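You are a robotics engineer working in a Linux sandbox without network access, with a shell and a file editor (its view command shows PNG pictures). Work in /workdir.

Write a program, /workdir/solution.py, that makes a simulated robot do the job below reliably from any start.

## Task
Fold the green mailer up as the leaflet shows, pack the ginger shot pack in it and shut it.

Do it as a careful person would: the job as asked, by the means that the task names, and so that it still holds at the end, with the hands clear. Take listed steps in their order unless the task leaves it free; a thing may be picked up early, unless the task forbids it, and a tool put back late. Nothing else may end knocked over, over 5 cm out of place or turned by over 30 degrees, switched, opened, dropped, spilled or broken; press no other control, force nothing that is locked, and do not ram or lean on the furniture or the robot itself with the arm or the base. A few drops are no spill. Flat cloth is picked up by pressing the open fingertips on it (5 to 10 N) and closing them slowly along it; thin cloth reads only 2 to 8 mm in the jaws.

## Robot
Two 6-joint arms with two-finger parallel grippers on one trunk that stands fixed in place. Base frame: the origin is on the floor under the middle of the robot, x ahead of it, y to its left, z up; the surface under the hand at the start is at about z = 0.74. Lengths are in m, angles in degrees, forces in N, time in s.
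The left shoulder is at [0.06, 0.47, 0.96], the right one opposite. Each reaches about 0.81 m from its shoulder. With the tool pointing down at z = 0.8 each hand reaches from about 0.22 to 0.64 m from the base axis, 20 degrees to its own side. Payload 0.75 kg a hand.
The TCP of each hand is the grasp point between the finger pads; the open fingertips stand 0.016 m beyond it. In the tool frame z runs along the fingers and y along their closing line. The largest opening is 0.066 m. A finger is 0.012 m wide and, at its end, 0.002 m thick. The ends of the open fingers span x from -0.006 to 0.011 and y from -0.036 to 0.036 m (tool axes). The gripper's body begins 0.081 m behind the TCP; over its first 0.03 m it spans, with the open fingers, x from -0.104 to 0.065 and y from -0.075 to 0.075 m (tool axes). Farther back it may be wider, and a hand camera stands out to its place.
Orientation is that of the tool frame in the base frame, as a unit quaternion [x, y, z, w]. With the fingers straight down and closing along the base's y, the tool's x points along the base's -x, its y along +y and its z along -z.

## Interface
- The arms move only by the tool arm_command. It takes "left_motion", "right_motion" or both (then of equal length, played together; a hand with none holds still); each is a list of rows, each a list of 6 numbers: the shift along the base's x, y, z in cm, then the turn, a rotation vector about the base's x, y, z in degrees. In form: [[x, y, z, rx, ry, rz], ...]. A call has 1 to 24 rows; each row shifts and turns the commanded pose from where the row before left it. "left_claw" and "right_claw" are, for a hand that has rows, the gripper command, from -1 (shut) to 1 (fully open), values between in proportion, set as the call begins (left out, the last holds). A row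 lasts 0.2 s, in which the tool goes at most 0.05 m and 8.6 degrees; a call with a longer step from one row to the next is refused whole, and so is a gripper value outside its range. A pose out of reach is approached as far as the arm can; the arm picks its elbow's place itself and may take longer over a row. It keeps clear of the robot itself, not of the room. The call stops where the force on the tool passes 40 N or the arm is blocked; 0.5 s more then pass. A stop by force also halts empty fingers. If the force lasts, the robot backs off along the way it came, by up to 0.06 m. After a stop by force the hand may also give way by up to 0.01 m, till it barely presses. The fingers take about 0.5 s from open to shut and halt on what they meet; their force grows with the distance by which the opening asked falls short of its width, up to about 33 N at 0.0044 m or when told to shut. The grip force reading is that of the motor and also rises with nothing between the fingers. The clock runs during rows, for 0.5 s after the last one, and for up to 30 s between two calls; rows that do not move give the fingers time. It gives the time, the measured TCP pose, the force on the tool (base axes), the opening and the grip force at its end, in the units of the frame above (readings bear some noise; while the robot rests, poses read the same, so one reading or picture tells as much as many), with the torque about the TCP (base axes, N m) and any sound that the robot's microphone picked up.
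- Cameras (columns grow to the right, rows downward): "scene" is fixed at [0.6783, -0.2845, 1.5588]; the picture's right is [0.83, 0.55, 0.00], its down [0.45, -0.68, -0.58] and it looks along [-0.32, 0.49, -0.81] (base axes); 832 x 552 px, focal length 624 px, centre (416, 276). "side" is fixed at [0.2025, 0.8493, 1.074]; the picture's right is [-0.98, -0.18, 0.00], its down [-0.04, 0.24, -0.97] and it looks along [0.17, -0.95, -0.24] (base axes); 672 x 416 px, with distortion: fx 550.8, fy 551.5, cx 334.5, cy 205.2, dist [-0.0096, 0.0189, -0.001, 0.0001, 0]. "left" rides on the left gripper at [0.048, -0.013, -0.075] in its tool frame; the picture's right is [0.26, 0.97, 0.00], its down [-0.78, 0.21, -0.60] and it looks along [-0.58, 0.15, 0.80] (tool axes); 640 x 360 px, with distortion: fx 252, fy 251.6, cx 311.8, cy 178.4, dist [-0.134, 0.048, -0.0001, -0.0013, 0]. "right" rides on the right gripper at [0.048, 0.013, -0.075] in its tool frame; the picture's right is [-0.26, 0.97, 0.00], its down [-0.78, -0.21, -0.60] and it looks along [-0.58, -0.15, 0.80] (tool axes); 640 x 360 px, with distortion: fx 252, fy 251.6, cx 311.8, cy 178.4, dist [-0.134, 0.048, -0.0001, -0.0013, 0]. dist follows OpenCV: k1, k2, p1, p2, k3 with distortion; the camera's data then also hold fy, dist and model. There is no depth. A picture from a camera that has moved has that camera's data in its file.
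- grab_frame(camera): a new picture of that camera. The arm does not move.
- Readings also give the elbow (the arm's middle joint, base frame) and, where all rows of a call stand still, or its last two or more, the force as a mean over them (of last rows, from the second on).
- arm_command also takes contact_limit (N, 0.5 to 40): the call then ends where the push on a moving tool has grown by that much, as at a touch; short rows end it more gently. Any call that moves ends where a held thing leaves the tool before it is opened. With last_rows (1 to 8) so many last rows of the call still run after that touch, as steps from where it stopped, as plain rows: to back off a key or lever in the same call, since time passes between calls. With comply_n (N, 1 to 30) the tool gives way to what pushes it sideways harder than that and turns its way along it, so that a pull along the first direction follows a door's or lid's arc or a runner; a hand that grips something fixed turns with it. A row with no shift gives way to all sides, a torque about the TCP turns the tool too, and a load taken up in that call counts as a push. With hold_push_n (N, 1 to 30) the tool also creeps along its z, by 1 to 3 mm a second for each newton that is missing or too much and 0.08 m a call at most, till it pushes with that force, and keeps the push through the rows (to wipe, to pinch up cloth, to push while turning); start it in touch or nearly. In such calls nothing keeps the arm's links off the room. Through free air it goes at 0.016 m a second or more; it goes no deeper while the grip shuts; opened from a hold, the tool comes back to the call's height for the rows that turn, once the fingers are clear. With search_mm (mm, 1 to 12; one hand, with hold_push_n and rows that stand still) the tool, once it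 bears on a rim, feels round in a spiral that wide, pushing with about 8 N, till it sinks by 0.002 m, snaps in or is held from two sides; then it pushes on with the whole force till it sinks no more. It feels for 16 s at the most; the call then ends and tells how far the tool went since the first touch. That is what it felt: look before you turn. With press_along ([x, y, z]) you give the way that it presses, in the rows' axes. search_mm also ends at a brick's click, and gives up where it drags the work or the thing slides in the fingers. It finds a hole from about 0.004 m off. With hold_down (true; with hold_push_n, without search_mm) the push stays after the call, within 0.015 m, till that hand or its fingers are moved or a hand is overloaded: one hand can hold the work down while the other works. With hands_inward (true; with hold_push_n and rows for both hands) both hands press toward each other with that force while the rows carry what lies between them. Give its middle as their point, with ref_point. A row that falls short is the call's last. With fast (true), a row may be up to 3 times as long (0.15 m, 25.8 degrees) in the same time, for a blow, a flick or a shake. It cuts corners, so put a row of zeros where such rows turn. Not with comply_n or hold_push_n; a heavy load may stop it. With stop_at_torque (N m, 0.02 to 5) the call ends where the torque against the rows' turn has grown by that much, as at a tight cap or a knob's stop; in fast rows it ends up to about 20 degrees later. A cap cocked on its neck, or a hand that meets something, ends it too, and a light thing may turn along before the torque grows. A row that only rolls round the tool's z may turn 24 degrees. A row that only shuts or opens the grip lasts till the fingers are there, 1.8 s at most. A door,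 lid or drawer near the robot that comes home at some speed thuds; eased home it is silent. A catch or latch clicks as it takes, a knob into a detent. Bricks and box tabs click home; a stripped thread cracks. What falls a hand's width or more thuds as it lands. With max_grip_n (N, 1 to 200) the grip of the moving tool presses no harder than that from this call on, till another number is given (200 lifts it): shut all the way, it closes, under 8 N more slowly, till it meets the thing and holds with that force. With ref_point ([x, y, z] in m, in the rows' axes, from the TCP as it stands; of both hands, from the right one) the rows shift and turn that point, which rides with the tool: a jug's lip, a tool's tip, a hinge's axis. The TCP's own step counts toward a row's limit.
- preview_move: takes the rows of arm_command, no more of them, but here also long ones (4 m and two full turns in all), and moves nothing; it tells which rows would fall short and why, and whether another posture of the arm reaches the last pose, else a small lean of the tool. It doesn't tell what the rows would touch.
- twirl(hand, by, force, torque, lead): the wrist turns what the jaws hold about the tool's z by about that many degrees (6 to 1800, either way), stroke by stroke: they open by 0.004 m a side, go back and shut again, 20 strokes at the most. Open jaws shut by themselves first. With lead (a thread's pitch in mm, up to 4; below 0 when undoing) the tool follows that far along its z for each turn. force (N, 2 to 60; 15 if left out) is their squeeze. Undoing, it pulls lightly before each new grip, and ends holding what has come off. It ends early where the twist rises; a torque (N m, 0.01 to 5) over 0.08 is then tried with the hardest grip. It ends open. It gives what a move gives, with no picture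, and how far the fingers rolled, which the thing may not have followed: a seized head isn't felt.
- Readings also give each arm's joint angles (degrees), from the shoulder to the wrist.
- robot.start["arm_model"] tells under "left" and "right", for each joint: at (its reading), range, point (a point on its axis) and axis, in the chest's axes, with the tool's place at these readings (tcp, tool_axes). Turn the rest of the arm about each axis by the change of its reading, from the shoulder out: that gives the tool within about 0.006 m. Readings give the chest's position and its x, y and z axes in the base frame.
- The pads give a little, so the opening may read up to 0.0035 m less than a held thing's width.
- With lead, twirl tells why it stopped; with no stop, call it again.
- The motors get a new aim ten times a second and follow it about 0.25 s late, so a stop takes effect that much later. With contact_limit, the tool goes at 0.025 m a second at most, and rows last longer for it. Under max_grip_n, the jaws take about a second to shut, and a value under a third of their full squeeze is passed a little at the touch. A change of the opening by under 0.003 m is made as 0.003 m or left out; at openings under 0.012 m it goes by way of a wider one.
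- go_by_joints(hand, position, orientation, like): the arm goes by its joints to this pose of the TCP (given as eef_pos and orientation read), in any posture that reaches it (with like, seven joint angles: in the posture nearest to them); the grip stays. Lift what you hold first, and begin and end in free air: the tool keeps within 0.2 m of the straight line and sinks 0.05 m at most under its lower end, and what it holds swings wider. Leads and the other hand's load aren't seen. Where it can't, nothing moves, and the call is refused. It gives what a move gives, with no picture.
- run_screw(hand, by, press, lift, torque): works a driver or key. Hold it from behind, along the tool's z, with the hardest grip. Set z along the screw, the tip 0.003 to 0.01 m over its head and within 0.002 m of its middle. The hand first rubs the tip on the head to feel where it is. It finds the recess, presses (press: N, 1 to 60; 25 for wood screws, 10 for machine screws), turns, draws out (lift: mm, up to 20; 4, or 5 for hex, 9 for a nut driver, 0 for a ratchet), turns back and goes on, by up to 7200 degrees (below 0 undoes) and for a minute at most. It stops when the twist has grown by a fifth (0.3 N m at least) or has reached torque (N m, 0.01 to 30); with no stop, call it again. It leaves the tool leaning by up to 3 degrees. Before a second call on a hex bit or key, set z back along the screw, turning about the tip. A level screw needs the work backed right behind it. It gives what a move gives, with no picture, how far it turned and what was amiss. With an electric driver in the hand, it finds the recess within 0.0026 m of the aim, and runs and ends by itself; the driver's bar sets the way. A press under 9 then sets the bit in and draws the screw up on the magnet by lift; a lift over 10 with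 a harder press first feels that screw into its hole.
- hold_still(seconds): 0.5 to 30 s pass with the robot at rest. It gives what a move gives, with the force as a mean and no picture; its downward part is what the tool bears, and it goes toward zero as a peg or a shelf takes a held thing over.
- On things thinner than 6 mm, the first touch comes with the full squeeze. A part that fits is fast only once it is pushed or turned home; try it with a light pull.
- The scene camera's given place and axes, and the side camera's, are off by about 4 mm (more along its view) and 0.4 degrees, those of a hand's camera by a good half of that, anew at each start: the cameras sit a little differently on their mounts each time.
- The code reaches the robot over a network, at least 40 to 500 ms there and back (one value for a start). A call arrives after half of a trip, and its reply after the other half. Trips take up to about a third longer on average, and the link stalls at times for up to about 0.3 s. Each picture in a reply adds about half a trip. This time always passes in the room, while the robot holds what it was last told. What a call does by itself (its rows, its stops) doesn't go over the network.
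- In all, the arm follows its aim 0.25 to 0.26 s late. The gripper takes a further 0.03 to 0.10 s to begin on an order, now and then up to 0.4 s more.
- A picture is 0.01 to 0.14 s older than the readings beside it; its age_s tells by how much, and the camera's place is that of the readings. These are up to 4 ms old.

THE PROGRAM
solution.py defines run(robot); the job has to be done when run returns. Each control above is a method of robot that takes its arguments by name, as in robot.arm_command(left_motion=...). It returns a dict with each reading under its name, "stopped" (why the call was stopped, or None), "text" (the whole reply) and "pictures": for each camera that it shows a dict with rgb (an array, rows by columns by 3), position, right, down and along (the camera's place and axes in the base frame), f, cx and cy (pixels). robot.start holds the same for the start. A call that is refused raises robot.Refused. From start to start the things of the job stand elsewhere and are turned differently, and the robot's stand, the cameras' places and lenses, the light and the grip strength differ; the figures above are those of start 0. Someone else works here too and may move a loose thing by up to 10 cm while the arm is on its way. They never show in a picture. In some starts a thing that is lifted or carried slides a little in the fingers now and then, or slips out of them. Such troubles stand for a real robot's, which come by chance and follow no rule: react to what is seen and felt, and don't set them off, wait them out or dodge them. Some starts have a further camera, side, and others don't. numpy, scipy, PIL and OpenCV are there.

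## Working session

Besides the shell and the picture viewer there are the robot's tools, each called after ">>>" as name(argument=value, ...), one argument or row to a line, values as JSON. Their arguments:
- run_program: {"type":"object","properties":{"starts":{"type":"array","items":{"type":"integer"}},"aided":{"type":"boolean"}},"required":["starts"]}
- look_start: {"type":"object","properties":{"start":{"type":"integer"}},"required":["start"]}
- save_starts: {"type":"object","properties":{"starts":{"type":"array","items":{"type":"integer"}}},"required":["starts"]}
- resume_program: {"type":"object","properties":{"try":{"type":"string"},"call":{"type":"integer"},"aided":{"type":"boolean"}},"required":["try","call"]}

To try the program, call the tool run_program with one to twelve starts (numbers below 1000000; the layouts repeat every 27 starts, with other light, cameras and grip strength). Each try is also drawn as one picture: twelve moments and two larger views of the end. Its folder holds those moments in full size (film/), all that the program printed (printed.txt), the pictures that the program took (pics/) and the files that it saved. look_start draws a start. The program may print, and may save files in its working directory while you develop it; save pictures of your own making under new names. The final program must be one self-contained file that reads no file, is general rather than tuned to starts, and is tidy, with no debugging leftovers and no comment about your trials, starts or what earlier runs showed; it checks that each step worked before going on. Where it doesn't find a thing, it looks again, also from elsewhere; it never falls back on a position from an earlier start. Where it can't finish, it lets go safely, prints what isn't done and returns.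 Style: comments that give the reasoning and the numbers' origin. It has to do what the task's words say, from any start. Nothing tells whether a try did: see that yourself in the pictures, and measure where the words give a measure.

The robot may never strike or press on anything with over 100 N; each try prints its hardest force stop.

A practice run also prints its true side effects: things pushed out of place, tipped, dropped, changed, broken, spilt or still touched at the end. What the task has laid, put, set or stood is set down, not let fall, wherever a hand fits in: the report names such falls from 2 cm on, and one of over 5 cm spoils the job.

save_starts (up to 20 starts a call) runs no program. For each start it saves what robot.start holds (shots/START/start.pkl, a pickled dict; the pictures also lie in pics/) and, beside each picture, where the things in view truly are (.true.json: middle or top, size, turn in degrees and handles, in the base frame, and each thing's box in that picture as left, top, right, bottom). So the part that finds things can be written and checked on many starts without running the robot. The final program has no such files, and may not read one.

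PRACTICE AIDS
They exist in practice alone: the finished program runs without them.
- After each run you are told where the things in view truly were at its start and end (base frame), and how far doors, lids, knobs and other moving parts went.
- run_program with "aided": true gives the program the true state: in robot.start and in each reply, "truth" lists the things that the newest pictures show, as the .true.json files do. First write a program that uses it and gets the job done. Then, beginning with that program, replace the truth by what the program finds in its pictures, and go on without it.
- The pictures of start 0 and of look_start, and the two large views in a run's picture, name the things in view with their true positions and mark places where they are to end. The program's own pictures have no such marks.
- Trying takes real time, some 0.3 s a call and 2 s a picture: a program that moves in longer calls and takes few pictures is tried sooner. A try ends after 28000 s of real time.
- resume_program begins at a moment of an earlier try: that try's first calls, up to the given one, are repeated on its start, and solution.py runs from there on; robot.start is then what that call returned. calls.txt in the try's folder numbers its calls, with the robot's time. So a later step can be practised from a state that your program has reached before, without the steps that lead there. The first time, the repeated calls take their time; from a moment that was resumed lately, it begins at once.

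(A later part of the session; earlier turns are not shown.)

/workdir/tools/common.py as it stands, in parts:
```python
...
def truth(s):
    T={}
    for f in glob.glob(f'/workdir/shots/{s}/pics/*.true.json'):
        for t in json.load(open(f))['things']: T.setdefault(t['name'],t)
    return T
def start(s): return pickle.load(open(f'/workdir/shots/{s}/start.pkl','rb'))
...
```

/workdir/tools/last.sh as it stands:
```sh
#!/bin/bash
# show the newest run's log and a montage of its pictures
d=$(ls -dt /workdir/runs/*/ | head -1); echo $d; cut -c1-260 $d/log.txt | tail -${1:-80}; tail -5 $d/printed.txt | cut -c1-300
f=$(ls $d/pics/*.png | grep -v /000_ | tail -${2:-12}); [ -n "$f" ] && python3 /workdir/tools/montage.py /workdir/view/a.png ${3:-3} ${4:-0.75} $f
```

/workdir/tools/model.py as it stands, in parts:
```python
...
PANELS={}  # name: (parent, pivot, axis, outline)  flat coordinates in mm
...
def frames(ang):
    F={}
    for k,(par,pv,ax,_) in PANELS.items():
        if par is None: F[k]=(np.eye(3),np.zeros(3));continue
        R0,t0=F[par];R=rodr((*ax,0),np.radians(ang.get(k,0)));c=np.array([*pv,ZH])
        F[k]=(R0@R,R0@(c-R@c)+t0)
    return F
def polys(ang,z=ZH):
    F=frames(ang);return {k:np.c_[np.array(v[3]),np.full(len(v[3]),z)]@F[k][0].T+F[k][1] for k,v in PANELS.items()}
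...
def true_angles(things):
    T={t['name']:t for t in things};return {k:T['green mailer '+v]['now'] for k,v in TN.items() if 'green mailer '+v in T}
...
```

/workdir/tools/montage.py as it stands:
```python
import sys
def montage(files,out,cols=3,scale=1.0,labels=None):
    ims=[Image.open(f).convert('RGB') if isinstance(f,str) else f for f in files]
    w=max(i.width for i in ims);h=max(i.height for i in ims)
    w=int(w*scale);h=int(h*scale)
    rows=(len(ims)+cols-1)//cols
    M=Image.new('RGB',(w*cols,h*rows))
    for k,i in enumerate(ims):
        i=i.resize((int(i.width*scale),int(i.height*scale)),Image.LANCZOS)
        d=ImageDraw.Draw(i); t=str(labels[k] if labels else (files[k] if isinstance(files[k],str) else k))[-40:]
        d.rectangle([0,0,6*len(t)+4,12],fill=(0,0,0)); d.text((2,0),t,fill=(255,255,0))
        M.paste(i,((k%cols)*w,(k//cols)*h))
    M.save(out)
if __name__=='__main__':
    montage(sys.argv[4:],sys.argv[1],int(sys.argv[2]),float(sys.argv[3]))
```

View /workdir/view/a.png

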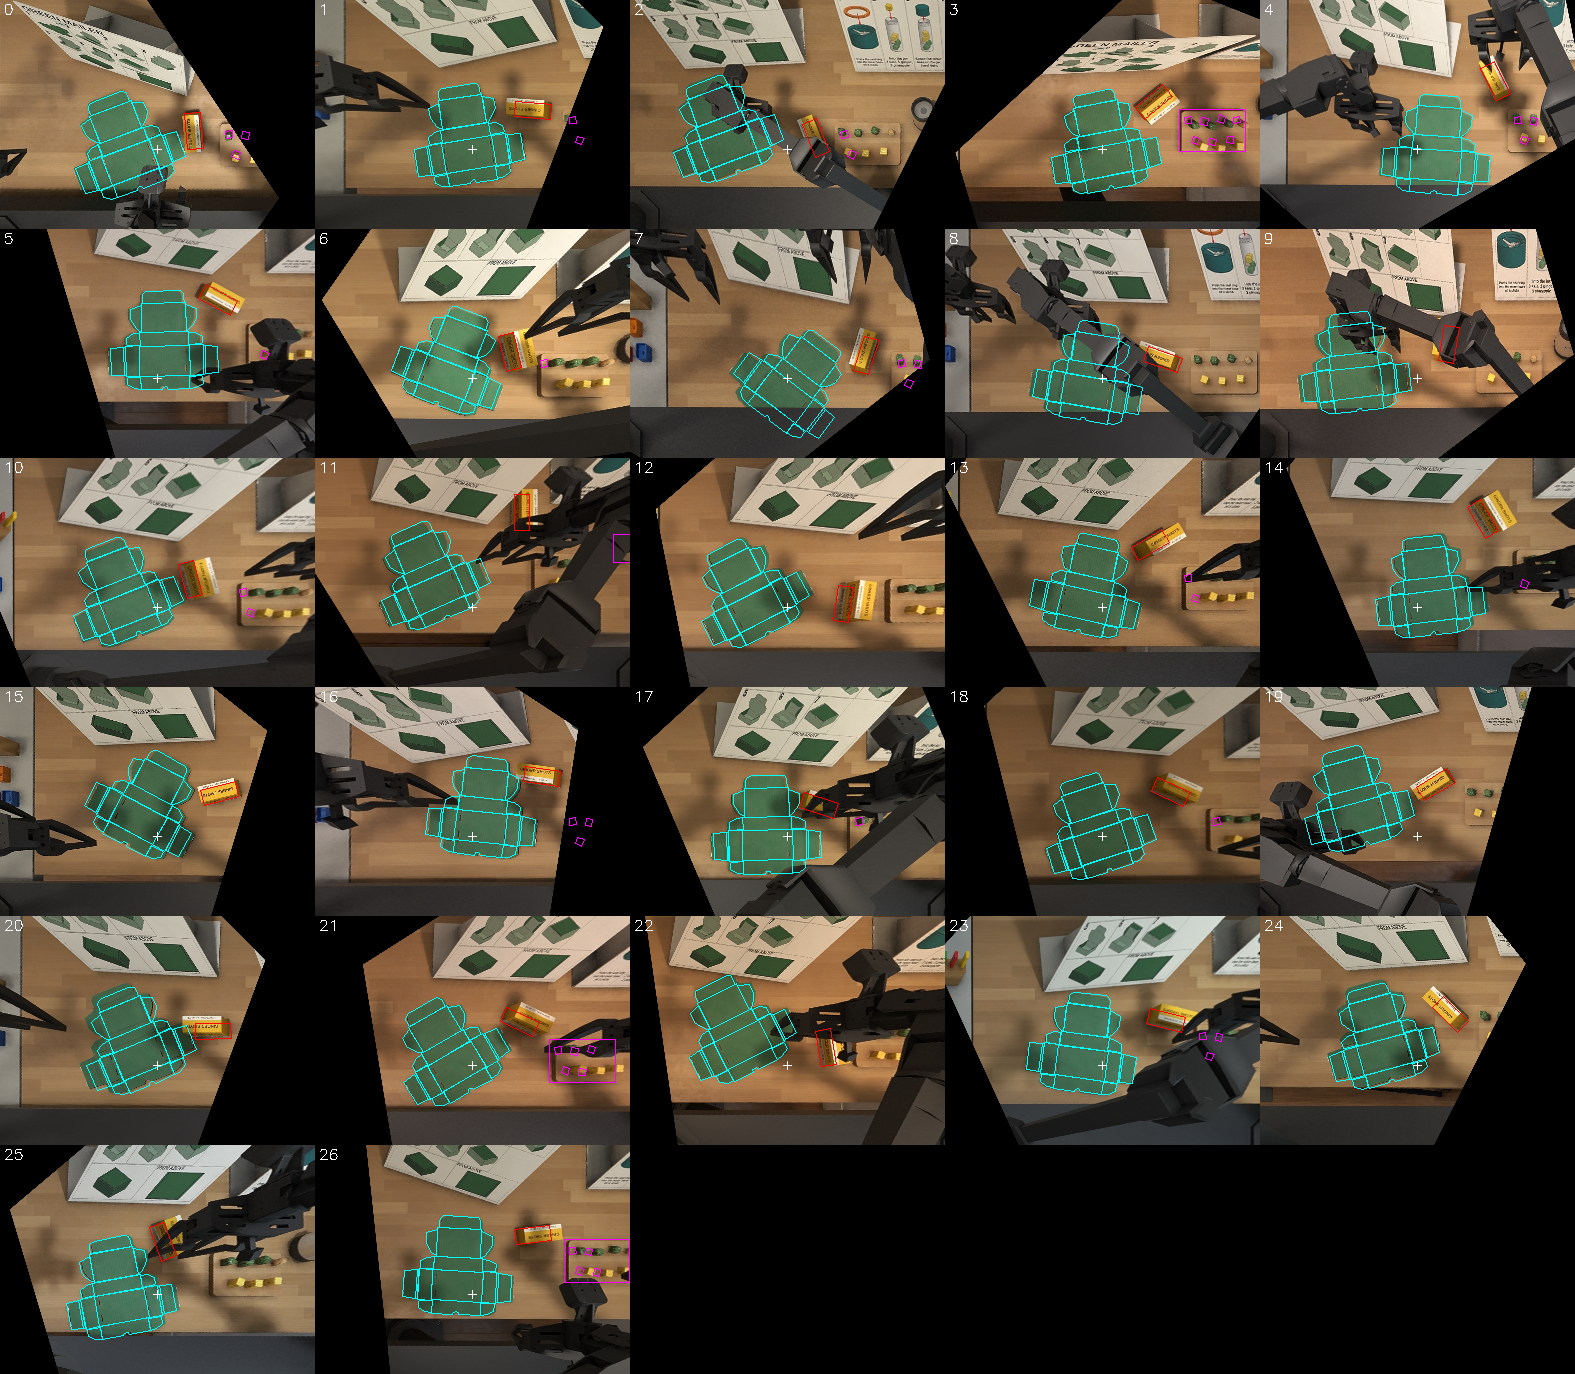

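```bash
cd /workdir; cat > tools/lib.py <<'EOF'
import numpy as np, pickle, cv2
from model import true_angles, frames, polys, PANELS
from common import flat_pose
np.set_printoptions(precision=1,suppress=True,linewidth=200)
A=np.array;norm=np.linalg.norm;rad=np.radians;deg=np.degrees
L,R_='left','right';SIDE={L:1,R_:-1};OTHER={L:R_,R_:L};LET={L:'L',R_:'R'}
def expm(v): return cv2.Rodrigues(np.asarray(v,float))[0]
def logm(R):
    v=A([R[2,1]-R[1,2],R[0,2]-R[2,0],R[1,0]-R[0,1]])/2;s=norm(v);c=(np.trace(R)-1)/2
    return v*np.arctan2(s,c)/max(s,1e-12) if c>-.99 else cv2.Rodrigues(R)[0][:,0]
def quat(q): q=A(q,float);return expm(q[:3]/max(norm(q[:3]),1e-12)*2*np.arctan2(norm(q[:3]),q[3]))
def yaw(d): return expm([0,0,rad(d)])
def unit(d): return A([np.cos(rad(d)),np.sin(rad(d)),0])
DOWN=np.diag([-1.,1,-1]);PIV=A([350,0,800.]);J=[0,1,3,4,5,6];UP=A([0,0,1.]);MIR=np.diag([1.,-1,1])
def ori(tx,ty,xaz=180): return expm(rad([-ty,tx,0]))@yaw(xaz-180)@DOWN
def ori2(az,lean,xaz=None): return ori(*(unit(az)[:2]*lean),az if xaz is None else xaz)
CAL={26:{'left':([-0.94,0.12,-0.39,4.33,-1.57,-1.13],[-0.47,-2.43,-0.99],[-0.24,0.19,0.01],[-4.65,4.71,2.39],[-0.52,-0.32,0.32]),
'right':([0.72,0.03,-0.38,-2.08,0.13,-1.09],[0.36,0.12,0.29],[-0.28,-0.04,-0.01],[-1.79,-0.46,-2.],[-0.42,-0.23,-0.05])}}
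STIFF=A([160,290,290,90,140,40.])*1000
class Far(Exception): pass
class Arm:
    def __init__(s,start,h,cal):
        m=start['arm_model'][h];c=A(start['chest position']);X=A(start['chest axes']).T;s.h=h
        s.q0=rad(A(m['at'])[J]);s.pt=(A(m['point'])[J]@X.T+c)*1000;s.ax=A(m['axis'])[J]@X.T;s.ax/=norm(s.ax,axis=1)[:,None]
        s.p0=(X@m['tcp']+c)*1000;u,_,v=np.linalg.svd(X@A(m['tool_axes']).T);s.R0=u@v;s.lim=rad(A(m['range'])[J])
        s.dq=rad(cal[0]);s.bt=A(cal[3],float);s.B=expm(rad(cal[4]));s.read(start)
        s.x=np.r_[np.zeros(6),rad([0,.2,.1,.9,.6,.6]),rad([.12,1.15,.36,.12,.2,.2]),np.zeros(6)]
        s.P=np.diag(np.r_[np.zeros(6),rad([.001,.05,.15,.5,.5,.5]),rad([.03,.15,.1,.05,.08,.08]),rad([.05]*6)]**2)
        s.side=np.zeros(6);s.rebase()
    def fk(s,q,full=False):
        R=np.eye(3);t=np.zeros(3);P=[];X=[]
        for i in range(6):
            if full: P.append(R@s.pt[i]+t);X.append(R@s.ax[i])
            Ri=expm(s.ax[i]*(q[i]-s.q0[i]));t=R@(s.pt[i]-Ri@s.pt[i])+t;R=R@Ri
        p=R@s.p0+t;R=R@s.R0
        if not full: return p,R
        P=A(P);X=A(X);return p,R,np.vstack([np.cross(X,p-P).T,X.T]),P
    def ik(s,p,R,q):
        w=A([1,1,1,300,300,300.])
        for _ in range(30):
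            a,B,Jm,_=s.fk(q,True);e=np.r_[p-a,logm(R@B.T)]*w
            if np.abs(e).max()<.01: break
            M=Jm*w[:,None];d=np.linalg.solve(M.T@M+10*np.eye(6),M.T@e);q=q+d*min(1,.4/np.abs(d).max())
        return q
    def rebase(s):
        s.cmd=s.fk(s.q);s.goal=s.q.copy();s.side[:]=0;s.force=np.zeros(3)
        p,R,T,_=s.fk(s.q,True);T[3:]=R.T@T[3:]
        s.x[:6]=-T@(s.x[6:12]*s.grav(s.q)+s.x[18:])
        s.P[:6]=0;s.P[:,:6]=0;s.P[:6,:6]=T@np.diag(s.x[12:18]**2)@T.T+np.diag([3**2]*3+[.01**2]*3)
    def read(s,r):
        q=rad(A(r[s.h+'_joint angles'])[J]);a,B,Jm,_=s.fk(q,True);w=A([10]*3+[1e3]*3)
        e=np.r_[A(r[s.h+'_eef_pos'])*1000-a,logm(quat(r[s.h+'_orientation'])@B.T)]*w;M=Jm*w[:,None]
        s.q=q+np.linalg.solve(M.T@M+np.eye(6)*1500**2,M.T@e)
        s.F=A(r.get(s.h+'_mean force',r[s.h+'_contact_force']));s.width=r[s.h+'_width']*1000
    def grav(s,q):
        p,R,Jm,P=s.fk(q,True);ax=Jm[3:].T
        m=A([0,.8,.35,.4,.15,.65]);X=A([P[0],*(P[1:5]+P[2:])/2,p+R@[-10,0,-110]])
        M=np.cumsum((m[:,None]*X)[::-1],0)[::-1]-np.cumsum(m[::-1])[::-1,None]*P
        return -.0098*(M[:,1]*ax[:,0]-M[:,0]*ax[:,1])
    def true(s,q=None):
        p,R=s.fk((s.q if q is None else q)+s.dq);return s.B@(p-PIV)+PIV+s.bt,s.B@R
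    def solve(s,p,R,q): return s.ik(s.B.T@(p-s.bt-PIV)+PIV,s.B.T@R,q+s.dq)-s.dq
    def aim(s,q,side):
        push=s.fk(q,True)[2][:3].T@s.force/STIFF
        p,R=s.fk(q-s.x[6:12]*s.grav(q)-s.x[18:]+side*s.x[12:18]+push)
        return p-s.x[:3],R@expm(-s.x[3:6])
    def learn(s,moved):
        p,R,Jm,_=s.fk(s.goal,True);T=np.eye(6);T[3:,3:]=R
        H=np.hstack([np.linalg.solve(Jm,T),np.diag(s.grav(s.goal)),-np.diag(s.side),np.eye(6)])
        s.P[18:,18:]+=np.eye(6)*(rad(.03)**2+min(moved,.6)*rad(.25)**2)
        N=np.diag((rad(.05)+s.x[12:18]*(.06+(1-np.abs(s.side))*2))**2)
        K=s.P@H.T@np.linalg.inv(H@s.P@H.T+N);s.x=s.x+K@(s.q-s.goal);s.P=s.P-K@H@s.P
def boxpts(lo,hi,n=12):
    g=np.meshgrid(*[np.linspace(a,b,max(2,int((b-a)/n)+1)) for a,b in zip(lo,hi)]);return np.stack(g,-1).reshape(-1,3)
BODY=np.vstack([boxpts([-40,-77,-100],[30,77,-68]),boxpts([30,-25,-92],[63,25,-72]),boxpts([-115,-25,-140],[-40,25,-95]),boxpts([-35,-35,-230],[35,35,-100],20),boxpts([-31,-30,-68],[31,30,-50])])
TIP=A([3,0,16.])
def corners(w=0,which=0):
    ys={0:(-w/2-2.5,w/2+2.5),1:(w/2,w/2+2.5),-1:(-w/2-2.5,-w/2)}[which];return A([[x,y,16] for x in(-1.5,7.5) for y in ys])
class Bot:
    def __init__(s,robot,st,state=None,dry=False):
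        s.r=robot;s.last=robot.start;s.log=open('log.txt','w');s.rec=[];s.n=0;s.dry=dry;s.ang={}
        if state: s.n,s.arm,s.c,s.th,s.ang=state
        else:
            s.arm={h:Arm(robot.start,h,CAL[st][h]) for h in(L,R_)};s.relocate()
    def p(s,*a): print(*a,file=s.log,flush=True)
    def mark(s,name):
        pickle.dump((s.n,s.arm,s.c,s.th,s.ang),open(f'state_{name}.pkl','wb'));s.p('MARK',name,'call',s.n)
    def relocate(s):
        T={t['name']:t for t in s.last['truth']};m=T['green mailer'];s.c=A([*m['centre'][:2],.74])*1000
        a=[];b=[];F=frames({**s.ang,**true_angles(s.last['truth'])})
        s.th=m['yaw']+90
    def W(s,p,R): B=yaw(s.th);return s.c+B@p,B@R
    def Bx(s,p,R): B=yaw(s.th);return B.T@(p-s.c),B.T@R
    def wp(s,h,tip,R,off=TIP,F=(0,0,0),mirror=True):
        """waypoint: the tool's point off at tip; written for the left hand"""
        tip=A(tip,float);off=A(off,float);F=A(F,float)
        if h==R_ and mirror: tip,R,off,F=MIR@tip,MIR@R@MIR,MIR@off,MIR@F
        return (*s.W(tip-R@off,R),yaw(s.th)@F)
    def where(s,h,off=TIP,goal=False):
        p,R=s.Bx(*s.arm[h].true(s.arm[h].goal if goal else None))
        if h==R_: p,R=MIR@p,MIR@R@MIR
        return p+R@off
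    def go(s,tg,step=15,astep=5,**k):
        tg={h:(v if isinstance(v,list) else [v]) for h,v in tg.items()}
        cur={h:(*s.arm[h].true(s.arm[h].goal),s.arm[h].force) for h in tg};Q={h:[] for h in tg}
        for i in range(len(next(iter(tg.values())))):
            d={h:(tg[h][i][0]-cur[h][0],logm(tg[h][i][1]@cur[h][1].T),tg[h][i][2]-cur[h][2]) for h in tg}
            n=max(1,*[int(np.ceil(max(norm(a)/step,deg(norm(b))/astep,norm(f)/4))) for a,b,f in d.values()])
            for h in tg:
                a=s.arm[h]
                for t in np.arange(1,n+1)/n:
                    p=cur[h][0]+d[h][0]*t;q=a.solve(p,expm(d[h][1]*t)@cur[h][1],Q[h][-1][0] if Q[h] else a.goal)
                    if (q<a.lim[:,0]+.04).any() or (q>a.lim[:,1]-.04).any() or norm(a.true(q)[0]-p)>1: raise Far(f'{h} {i} {deg(q)} {p}')
                    Q[h].append((q,cur[h][2]+d[h][2]*t))
                cur[h]=tg[h][i]
        return s.play(Q,**k)
    def goq(s,tg,**k):
        q1={h:s.arm[h].solve(*tg[h][:2],s.arm[h].solve(tg[h][0],DOWN,s.arm[h].q0)) for h in tg}
        n=int(max(deg(np.abs(q1[h]-s.arm[h].goal))@[1,1.5,1,.7,.7,.7] for h in tg)/7)+1
        return s.play({h:[(q,np.zeros(3)) for q in np.linspace(s.arm[h].goal,q1[h],n+1)[1:]] for h in tg},**k)
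    def clearance(s,Q):
        from scipy.spatial import cKDTree
        N=len(next(iter(Q.values())));out=dict(table=999,hands=999,card=999,reach=0,wrist=999)
        pts=[]
        for k,P in polys(s.ang).items():
            e=np.vstack([np.linspace(a,b,int(norm(a-b)/6)+2) for a,b in zip(P,np.roll(P,-1,0))]);pts+=[P.mean(0)+(e-P.mean(0))*t for t in(1,.75,.5,.25)]
        card=cKDTree(np.vstack(pts)@yaw(s.th).T+s.c)
        for i in [*range(0,N,2),N-1]:
            P={}
            for h,a in s.arm.items():
                q=Q[h][i][0] if h in Q else a.goal;p,R=a.true(q);P[h]=BODY@R.T+p
                if h in Q:
                    X=a.fk(q,True)[3];out['reach']=max(out['reach'],norm(X[4]-X[1]));out['table']=min(out['table'],P[h][:,2].min()-740);out['wrist']=min(out['wrist'],abs(deg(q[4])))
                    if i==N-1: out['card']=min(out['card'],card.query(P[h])[0].min())
            out['hands']=min(out['hands'],cKDTree(P[L]).query(P[R_])[0].min())
        return ' '.join(f'{k} {v:.0f}' for k,v in out.items())
    def play(s,Q,still=1,free=True,claw={},tag=None,**k):
        N=len(next(iter(Q.values())));q0={h:s.arm[h].goal for h in Q};size=int(np.ceil((N+still)/np.ceil((N+still)/24)))
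        if s.dry:
            s.p(tag,*[h[0] for h in Q],N,s.clearance(Q),*[deg(Q[h][-1][0]).round() for h in Q])
            for h in Q: a=s.arm[h];a.goal,a.force=Q[h][-1];a.q=a.goal
            return s.last
        Q={h:Q[h]+[Q[h][-1]]*still for h in Q}
        for i in range(0,N+still,size):
            args={}
            for h in Q:
                a=s.arm[h];rows=[]
                for q,a.force in Q[h][i:i+size]:
                    a.side=np.clip(a.side+(q-a.goal)/rad(.12),-1,1);a.goal=q
                    p,R=a.aim(q,a.side);rows.append([*((p-a.cmd[0])/10),*deg(logm(R@a.cmd[1].T))]);a.cmd=(p,R)
                args[h+'_motion']=A(rows).round(5).tolist()
                if h in claw: args[h+'_claw']=claw[h]
            s.last=r=s.r.arm_command(**args,**k);s.n+=1
            for a in s.arm.values(): a.read(r)
            s.rec.append(dict(kind='move',n=s.n,args=args,goal={h:a.goal for h,a in s.arm.items()},read={a:b for a,b in r.items() if a!='pictures'}))
            for key,v in r.items():
                if any(w in key for w in('sound','reach','heard','clear','held')): s.p('  NOTE',s.n,key,v)
            if r['stopped']:
                s.p('STOP',s.n,r['stopped'])
                for h in Q: s.arm[h].rebase()
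                return r
        for h in Q:
            if still and (free is True or free==h) and not s.arm[h].force.any(): s.arm[h].learn(np.abs(s.arm[h].goal-q0[h]).max())
        if tag is not None: s.show(list(Q),tag)
        return r
    def shot(s,*cams):
        for cam in cams:
            if s.dry: return
            r=s.r.grab_frame(camera=cam);s.n+=1;p=r['pictures'][cam];s.last['truth']=r.get('truth')
            s.rec.append(dict(kind='pic',n=s.n,cam=cam,pic=p,truth=r.get('truth'),read={a:b for a,b in s.last.items() if a not in('pictures','truth')}))
        return p
    def wait(s,t):
        if not s.dry: s.last=s.r.hold_still(seconds=t);s.n+=1
    def show(s,hs,tag=''):
        T={t['name']:t for t in s.last['truth']};m=T.get('green mailer');f=lambda v:','.join(f'{x:.1f}' for x in v);g=lambda v:','.join(f'{x:.0f}' for x in v)
        an=true_angles(s.last['truth']);s.seen=getattr(s,'seen',{});ch={k:v for k,v in an.items() if abs(v-s.seen.get(k,0))>1.5};s.seen.update(ch)
        s.p(s.n,tag,*[f'{h[0]}({g(s.where(h))}) e({f(s.where(h)-s.where(h,goal=True))}) F({g(s.arm[h].F)})' for h in hs],'|',m and f"{g(yaw(s.th).T@(A(m['centre'])*1000-s.c))} {m['yaw']+90-s.th:.0f} {m['tilt']}",' '.join(f'{k}={v:.0f}' for k,v in ch.items()))
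    def save(s): pickle.dump(s.rec,open('rec.pkl','wb'))
class Fake:
    def __init__(s,st):
        import common
        s.start=common.start(st);s.start['truth']=list(common.truth(st).values())
EOF
cat > tools/seq.py <<'EOF'
from lib import *
def support(R,d,C):
    """the tip's corner that leads in the direction d"""
    v=C@R.T@d;return C[v>v.max()-.3].mean(0)
def hold(b,h,X,Y,R=None,force=12):
    R=ori2(125,32) if R is None else R;low=support(R,-UP,corners())
    b.go({h:b.wp(h,[X,Y,70],R,low)},step=30,claw={h:-1},tag='over')
    b.go({h:b.wp(h,[X,Y,20],R,low)});b.go({h:b.wp(h,[X,Y,7],R,low)},step=6)
    b.go({h:b.wp(h,[X,Y,3],R,low,F=(0,0,-force))},step=3,tag='hold')
def unhold(b,h,back=(0,0,70)):
    p,R=b.arm[h].true(b.arm[h].goal);v=yaw(b.th)@(A(back)*[1,SIDE[h],1])
    b.go({h:[(p+[0,0,10],R,np.zeros(3)),(p+v,R,np.zeros(3))]},tag='unhold')
def swing(pivot,out,a,flat):
    """where a point of a flat panel goes as it turns up by a about the hinge through pivot; out points from the hinge to the panel"""
    M=expm(np.cross(out,UP)*rad(a));return pivot+M@(A(flat,float)-pivot),M
def catch(b,h,edge,d,R,N):
    C=corners();lead=support(R,d,C);lift=(R@lead)[2]-(C@R.T)[:,2].min();e=A([*edge,lift])
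    b.go({h:b.wp(h,e-d*22+UP*50,R,lead)},step=30,claw={h:-1},tag='over')
    b.go({h:b.wp(h,e-d*20+UP*15,R,lead)})
    b.go({h:b.wp(h,e-d*14+UP*5,R,lead)},step=5)
    b.go({h:b.wp(h,e-d*6+UP*2,R,lead)},step=4,tag='near')
    b.go({h:b.wp(h,e-UP*.4,R,lead,F=d*N)},step=3,tag='edge')
    return e,lead
def back_wall(b):
    h=L;o=R_;b.go({h:b.wp(h,[150,170,150],ori(0,10,115))},step=30,claw={h:-1})
    hold(b,o,-25,20);b.relocate()
    d=-unit(22);R=ori(8,12,110);N=4
    e,lead=catch(b,h,(187.2,98),d,R,N);piv=A([52.5,0,1.4]);out=unit(0)
    def at(a,flat,R,off,N=0):
        p,M=swing(piv,out,a,flat);return b.wp(h,p,R,off,F=M@d*N)
    for a0,a1 in((0,10),(10,20),(20,35),(35,55)):
        b.ang['back']=a1
        b.go({h:[at(a,e,R,lead,N) for a in np.linspace(a0,a1,5)[1:]]},step=8,tag=a1,still=0)
    b.shot('side','scene');b.mark('a')
    R2=ori(15,25,110)
    b.ang['back']=75;b.go({h:[at(65,e-[3,0,0],R,lead,2),at(75,e-[12,3,1],R2,lead)]},step=8,tag=75,free=False)
    f=A([168,92,-1.])
    b.ang['back']=90;b.go({h:[at(a,f,R2,lead) for a in(82,90)]},step=10,tag=90,free=False)
    b.ang['back']=125;b.go({h:[at(a,f,R2,lead) for a in(100,110,118,125)]},step=12,tag=125,free=False)
    b.shot('side','scene')
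    unhold(b,o,(-30,110,40))
    b.ang['back']=165;b.go({h:[at(a,f,R2,lead) for a in(135,145,155,165)]},step=12,tag=165,free=False)
    b.ang['back']=172;b.go({h:[at(a,f,R2,lead) for a in(170,174)]},step=6,tag=174,free=False)
    b.shot('side','scene');b.mark('b')
    for a1 in(150,125,100,75):
        b.ang['back']=max(a1,90);b.go({h:[at(a,f,R2,lead) for a in(a1+16,a1+8,a1)]},step=15,tag=a1,free=False)
    b.shot('side','scene');b.mark('c')
EOF
cat > tools/dry.py <<'EOF'
import sys,os; sys.path.insert(0,'/workdir/tools');os.chdir('/tmp')
from seq import *
b=Bot(Fake(26),26,dry=True)
try:
    for f in sys.argv[1:]: b.p('==',f);eval(f if '(' in f else f+'(b)')
finally: print(open('log.txt').read())
EOF
python3 tools/dry.py back_wall
cat > solution.py <<'EOF'
import sys; sys.path.insert(0,'/workdir/tools')
from seq import *
def run(robot):
    b=Bot(robot,26)
    try: back_wall(b)
    finally: b.save()
EOF
```

```text
== back_wall
None l 14 table 208 hands 170 card 221 reach 541 wrist 76 [ 27.  37.  66.   5.  76. -43.]
over r 12 table 114 hands 137 card 112 reach 483 wrist 24 [ 63.  35.  90. -12.  24.  24.]
None r 4 table 64 hands 139 card 62 reach 468 wrist 18 [ 63.  41.  90. -17.  18.  29.]
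None r 3 table 51 hands 153 card 49 reach 468 wrist 17 [ 63.  43.  90. -18.  17.  31.]
hold r 3 table 47 hands 158 card 45 reach 468 wrist 16 [ 63.  43.  90. -19.  16.  31.]
Traceback (most recent call last):
  File "/workdir/tools/dry.py", line 5, in <module>
    for f in sys.argv[1:]: b.p('==',f);eval(f if '(' in f else f+'(b)')
                                       ~~~~^^^^^^^^^^^^^^^^^^^^^^^^^^^^
  File "<string>", line 1, in <module>
  File "/workdir/tools/seq.py", line 28, in back_wall
    e,lead=catch(b,h,(187.2,98),d,R,N);piv=A([52.5,0,1.4]);out=unit(0)
           ~~~~~^^^^^^^^^^^^^^^^^^^^^^
  File "/workdir/tools/seq.py", line 18, in catch
    b.go({h:b.wp(h,e-d*22+UP*50,R,lead)},step=30,claw={h:-1},tag='over')
    ~~~~^^^^^^^^^^^^^^^^^^^^^^^^^^^^^^^^^^^^^^^^^^^^^^^^^^^^^^^^^^^^^^^^
  File "/workdir/tools/lib.py", line 113, in go
    if (q<a.lim[:,0]+.04).any() or (q>a.lim[:,1]-.04).any() or norm(a.true(q)[0]-p)>1: raise Far(f'{h} {i} {deg(q)} {p}')
                                                                                       ^^^^^^^^^^^^^^^^^^^^^^^^^^^^^^^^^^
lib.Far: left 0 [ 28.1  71.2  15.4   8.6  96.9 -43. ] [564.8 163.4 826.9]
```

```bash
cd /workdir; python3 - <<'EOF'
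s=open('tools/seq.py').read()
s=s[:s.index('def catch')]+'''
def truth(b,k,guess):
    if b.dry: b.ang[k]=guess
    else: b.ang.update(true_angles(b.last['truth']))
    return b.ang.get(k,guess)
def catch(b,h,e,d,R,N,under=0):
    """bring the tip to the edge point e (its lower corner), under mm below it"""
    C=corners();lead=support(R,d,C);lift=(R@lead)[2]-(C@R.T)[:,2].min();e=A(e,float)+UP*lift
    b.go({h:b.wp(h,e-d*22+UP*45,R,lead)},step=30,claw={h:-1},tag='over')
    b.go({h:b.wp(h,e-d*20+UP*15,R,lead)})
    b.go({h:b.wp(h,e-d*14+UP*5,R,lead)},step=5)
    b.go({h:b.wp(h,e-d*6+UP*2,R,lead)},step=4,tag='near')
    b.go({h:b.wp(h,e-UP*.4,R,lead,F=d*N)},step=3,tag='edge')
    return e,lead
def shift(b,h,v,tag=None,**k):
    p,R=b.arm[h].true(b.arm[h].goal);b.go({h:(p+yaw(b.th)@(A(v)*[1,SIDE[h],1]),R,np.zeros(3))},tag=tag,**k)
def back_wall(b):
    h=L;o=R_;b.go({h:b.wp(h,[150,170,150],ori(0,10,115))},step=30,claw={h:-1})
    hold(b,o,-10,20);b.relocate()
    d=-unit(85);R=ori(0,10,180);N=3.5
    e,lead=catch(b,h,(170,115.4,0),d,R,N);piv=A([52.5,0,1.4]);out=unit(0)
    def at(a,flat,R,off,N=0):
        p,M=swing(piv,out,a,flat);return b.wp(h,p,R,off,F=M@d*N)
    for a0,a1 in((0,10),(10,20),(20,35),(35,50)):
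        b.ang['back']=a1
        b.go({h:[at(a,e,expm([0,-rad(a*.5),0])@R,lead,N) for a in np.linspace(a0,a1,5)[1:]]},step=8,tag=a1,still=0)
    b.shot('side')
    shift(b,h,(0,25,0),'off');b.shot('side');b.mark('a')
def back_wall2(b):
    h=L;o=R_;piv=A([52.5,0,1.4]);out=unit(0);d=-unit(90)
    def at(a,flat,R,off=TIP,N=0):
        p,M=swing(piv,out,a,flat);return b.wp(h,p,R,off,F=M@d*N)
    a0=truth(b,'back',20);R=ori2(80,45)
    b.go({h:[at(a0+10,[165,150,0],R),at(5,[165,140,0],R)]},step=20,tag='beside')
    b.go({h:at(5,[165,106,0],R)},tag='under',free=False)
    R2=ori2(60,40)
    b.ang['back']=50;b.go({h:[at(a,[165,106,-3],R) for a in(15,25,35,45)]},step=10,tag=45,free=False)
    b.ang['back']=90;b.go({h:[at(55,[165,104,-3],R),at(65,[165,100,-3],ori2(70,42)),at(75,[165,95,-3],R2),at(88,[165,90,-3],R2)]},step=10,tag=90,free=False)
    f=A([165,90,-3.]);R2=ori2(80,30)
    b.ang['back']=125;b.go({h:[at(a,f,R2) for a in(100,110,118,125)]},step=12,tag=125,free=False)
    b.shot('side','scene')
    unhold(b,o,(-30,110,40))
    b.ang['back']=165;b.go({h:[at(a,f,R2) for a in(135,145,155,165)]},step=12,tag=165,free=False)
    b.ang['back']=172;b.go({h:[at(a,f,R2) for a in(170,174)]},step=6,tag=174,free=False)
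    b.shot('side','scene');b.mark('b')
    for a1 in(150,125,100,75):
        b.ang['back']=max(a1,90);b.go({h:[at(a,f,R2) for a in(a1+16,a1+8,a1)]},step=15,tag=a1,free=False)
    b.shot('side','scene');b.mark('c')
'''
open('tools/seq.py','w').write(s)
EOF
python3 tools/dry.py back_wall back_wall2
cat > tools/sol.sh <<'EOF'
#!/bin/bash
# sol.sh "stages" [run mark]
st="None"; [ -n "$2" ] && st="pickle.load(open('/workdir/runs/$2/state_$3.pkl','rb'))" && grep "MARK $3 " /workdir/runs/$2/log.txt
cat > /workdir/solution.py <<E
import sys; sys.path.insert(0,'/workdir/tools')
from seq import *
def run(robot):
    b=Bot(robot,26,$st)
    try: $1
    finally: b.save()
E
EOF
chmod +x tools/sol.sh; tools/sol.sh "back_wall(b);back_wall2(b)"
```

```text
== back_wall
None l 14 table 208 hands 170 card 221 reach 541 wrist 76 [ 27.  37.  66.   5.  76. -43.]
over r 12 table 114 hands 128 card 112 reach 484 wrist 25 [ 61.  36.  88. -10.  25.  20.]
None r 4 table 64 hands 130 card 62 reach 474 wrist 19 [ 61.  42.  88. -13.  19.  24.]
None r 3 table 51 hands 145 card 49 reach 474 wrist 17 [ 61.  44.  88. -15.  17.  26.]
hold r 3 table 47 hands 150 card 45 reach 474 wrist 17 [ 61.  44.  88. -15.  17.  26.]
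over l 14 table 105 hands 128 card 114 reach 556 wrist 69 [28. 52. 58.  5. 69. 22.]
None l 3 table 75 hands 138 card 84 reach 556 wrist 65 [29. 55. 58.  5. 65. 21.]
None l 3 table 65 hands 137 card 73 reach 557 wrist 65 [29. 56. 57.  6. 65. 22.]
near l 3 table 62 hands 133 card 69 reach 560 wrist 65 [30. 57. 56.  5. 65. 23.]
edge l 3 table 60 hands 131 card 65 reach 562 wrist 65 [30. 58. 55.  5. 65. 23.]
10 l 4 table 65 hands 116 card 65 reach 558 wrist 58 [31. 52. 63.  3. 58. 24.]
20 l 4 table 83 hands 102 card 64 reach 540 wrist 52 [33. 46. 71.  1. 52. 26.]
35 l 8 table 98 hands 81 card 61 reach 520 wrist 42 [35. 37. 83. -5. 42. 30.]
50 l 8 table 120 hands 63 card 55 reach 486 wrist 33 [ 38.  29.  95. -14.  33.  40.]
off l 2 table 135 hands 73 card 65 reach 446 wrist 31 [ 35.  27.  98. -12.  31.  36.]
MARK a call 0
== back_wall2
beside l 23 table 30 hands 85 card 58 reach 533 wrist 24 [  17.   57.   68.   46.   66. -113.]
under l 3 table 30 hands 146 card 34 reach 541 wrist 65 [  20.   58.   65.   47.   65. -109.]
45 l 8 table 38 hands 136 card 44 reach 539 wrist 65 [  21.   45.   76.   47.   65. -108.]
90 l 11 table 104 hands 103 card 38 reach 517 wrist 65 [  27.   38.   80.   37.   75. -112.]
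125 l 11 table 139 hands 60 card 38 reach 487 wrist 48 [ 36.  22. 108.  35.  48. -94.]
unhold r 11 table 50 hands 52 card 28 reach 474 wrist 7 [ 58.  25. 118. -27.   7.  36.]
165 l 8 table 78 hands 118 card 55 reach 394 wrist 36 [  40.   25.  119.   48.   36. -107.]
174 l 4 table 61 hands 120 card 53 reach 356 wrist 34 [  40.   28.  120.   52.   34. -111.]
MARK b call 0
150 l 6 table 68 hands 119 card 51 reach 369 wrist 35 [  39.   22.  116.   42.   40. -101.]
125 l 6 table 112 hands 121 card 38 reach 402 wrist 41 [ 36.  22. 108.  35.  48. -94.]
100 l 6 table 143 hands 136 card 27 reach 444 wrist 49 [ 33.  26.  97.  31.  55. -91.]
75 l 6 table 152 hands 151 card 28 reach 486 wrist 56 [ 30.  34.  85.  30.  60. -90.]
MARK c call 0
```

>>> run_program(
  starts=[26],
  aided=true,
)

```text
start 26: the program ran to its end; ended at 71 s after 35 calls; force stops 0; side effects: none; picture: runs/013_start26/film.png
truly, at the start (base frame, m): green mailer middle [0.358, 0.054, 0.741], turned -93.0 degrees; ginger shot pack middle [0.537, -0.212, 0.758], turned 97.0 degrees; green mailer inside top [0.362, 0.054, 0.743], turned -93.0 degrees; kale wad middle [0.481, -0.35, 0.764], turned -85.0 degrees; pineapple cube middle [0.41, -0.375, 0.764], turned -111.0 degrees; green mailer right inner wall middle [0.35, -0.112, 0.741], turned to 0.0 degrees (shut 90.0, open 0.0); green mailer right wall top middle [0.351, -0.085, 0.741], turned to 0.0 degrees (shut 90.0, open 0.0); kale wad middle [0.477, -0.407, 0.764], turned -98.0 degrees; pineapple cube middle [0.405, -0.435, 0.764], turned -97.0 degrees; green mailer right back ear middle [0.428, -0.057, 0.741], turned to 0.0 degrees (shut 90.0, open 0.0); green mailer right outer wall middle [0.353, -0.058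, 0.741], turned to 0.0 degrees (shut 90.0, open 0.0); green mailer front wall middle [0.282, 0.058, 0.741], turned to 0.0 degrees (shut 90.0, open 0.0); small chopping board middle [0.445, -0.435, 0.746], turned -90.0 degrees; green mailer left front ear middle [0.288, 0.165, 0.741], turned to -0.0 degrees (shut 90.0, open 0.0); green mailer right lid wing middle [0.506, -0.047, 0.741], turned to 0.0 degrees (shut 90.0, open 0.0); green mailer right front ear middle [0.278, -0.05, 0.741], turned to -0.0 degrees (shut 90.0, open 0.0)
truly, at the end (base frame, m): green mailer middle [0.357, 0.054, 0.742], turned -93.0 degrees; ginger shot pack middle [0.537, -0.212, 0.758], turned 97.0 degrees; green mailer inside top [0.361, 0.053, 0.743], turned -93.0 degrees; green mailer right wall top middle [0.351, -0.086, 0.742], turned to -0.0 degrees (shut 90.0, open 0.0); green mailer right front ear middle [0.277, -0.05, 0.742], turned to 0.0 degrees (shut 90.0, open 0.0); green mailer right outer wall middle [0.352, -0.059, 0.742], turned to 0.0 degrees (shut 90.0, open 0.0); green mailer right inner wall middle [0.349, -0.113, 0.742], turned to -0.0 degrees (shut 90.0, open 0.0); green mailer left back ear middle [0.438, 0.157, 0.742], turned to 0.0 degrees (shut 90.0, open 0.0); green mailer right back ear middle [0.427, -0.057, 0.742], turned to 0.0 degrees (shut 90.0, open 0.0); green mailer left lid wing middle [0.515, 0.14, 0.742], turned to 0.6 degrees (shut 90.0, open 0.0); green mailer front wall middle [0.281, 0.057, 0.742], turned to 0.0 degrees (shut 90.0, open 0.0); green mailer left outer wall middle [0.363, 0.166, 0.742], turned to 0.0 degrees (shut 90.0, open 0.0); green mailer left wall top middle [0.364, 0.193, 0.742], turned to -0.0 degrees (shut 90.0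, open 0.0); green mailer back wall middle [0.434, 0.05, 0.741], turned to -0.0 degrees (shut 90.0, open 0.0); green mailer left inner wall middle [0.366, 0.22, 0.742], turned to -0.0 degrees (shut 90.0, open 0.0); green mailer lid middle [0.509, 0.046, 0.742], turned to 0.1 degrees (shut 90.0, open 0.0)
truly, parts that move: green mailer right inner wall turns from 90 (shut) to 0 (open) degrees: 0 at the start, 0 to 0 on the way, -0 at the end; green mailer right wall top turns from 90 (shut) to 0 (open) degrees: 0 at the start, 0 to 0 on the way, -0 at the end; green mailer right back ear turns from 90 (shut) to 0 (open) degrees: 0 at the start, 0 to 0 on the way, 0 at the end; green mailer right outer wall turns from 90 (shut) to 0 (open) degrees: 0 at the start, 0 to 0 on the way, 0 at the end; green mailer front wall turns from 90 (shut) to 0 (open) degrees: 0 at the start, 0 to 0 on the way, 0 at the end; green mailer left front ear turns from 90 (shut) to 0 (open) degrees: -0 at the start, -0 to -0 on the way, 0 at the end; green mailer right lid wing turns from 90 (shut) to 0 (open) degrees: 0 at the start, 0 to 0 on the way, 0 at the end; green mailer right front ear turns from 90 (shut) to 0 (open) degrees: -0 at the start, -0 to -0 on the way, 0 at the end
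```

```bash
cd /workdir; tools/last.sh 60 8 3 0.75
```

```text
/workdir/runs/013_start26/
2 over r(-7,17,69) e(0.8,0.4,-3.2) F(-2,-5,2) | 0,0,1 0 0 
5 hold r(-7,17,6) e(0.4,-0.3,0.9) F(-2,-2,15) | -0,1,1 0 0 
6 over l(177,137,47) e(0.3,-2.5,1.6) F(-6,4,0) | 0,0,1 0 0 
9 near l(174,125,2) e(-0.9,1.5,-0.2) F(-6,3,0) | 0,0,1 0 0 
10 edge l(174,116,1) e(-0.1,-1.5,1.1) F(-6,6,3) | 0,0,1 0 0 
11 10 l(170,111,23) e(-2.6,-6.8,1.5) F(6,-3,-3) | 0,0,1 0 0 
12 20 l(166,112,43) e(-1.1,-5.9,1.4) F(6,-3,-2) | 0,0,1 0 0 
13 35 l(153,112,73) e(-0.5,-5.9,3.3) F(5,-5,-2) | 0,0,1 0 0 
14 50 l(132,112,96) e(-0.4,-6.3,3.8) F(4,-4,-1) | 0,0,1 0 0 
16 off l(135,141,95) e(1.9,-1.8,2.1) F(3,-3,-2) | 0,0,1 0 0 
MARK a call 17
18 beside l(166,141,9) e(1.7,1.0,-0.6) F(-4,2,2) | 1,0,1 0 0 
19 under l(164,107,10) e(-0.8,1.0,-0.2) F(-5,2,2) | 1,0,1 0 0 
20 45 l(136,106,78) e(0.4,0.4,-0.0) F(6,-2,-2) | 1,0,1 0 0 
21 90 l(61,91,113) e(-0.1,1.1,-0.4) F(6,-3,-1) | 1,0,1 0 0 
22 125 l(-8,91,98) e(-0.0,1.1,2.3) F(4,-3,-2) | 1,0,1 0 0 
25 unhold r(-37,128,47) e(1.0,0.0,1.2) F(2,4,-2) | -1,-1,2 0 0 
26 165 l(-56,92,34) e(-1.0,1.5,-1.1) F(1,-1,3) | -1,-1,2 0 0 
27 174 l(-60,92,17) e(-1.2,1.9,-1.0) F(1,0,2) | -1,-1,2 0 0 
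MARK b call 29
30 150 l(-42,91,63) e(0.3,1.2,1.7) F(-1,-0,-3) | -1,-1,2 0 0 
31 125 l(-9,91,95) e(-0.4,1.0,-0.7) F(-3,2,0) | -1,-1,2 0 0 
32 100 l(37,91,113) e(-0.6,1.1,-0.2) F(-3,2,0) | -1,-1,2 0 0 
33 75 l(85,91,108) e(-0.5,1.5,-0.5) F(-4,3,-0) | -1,-1,2 0 0 
MARK c call 35
```

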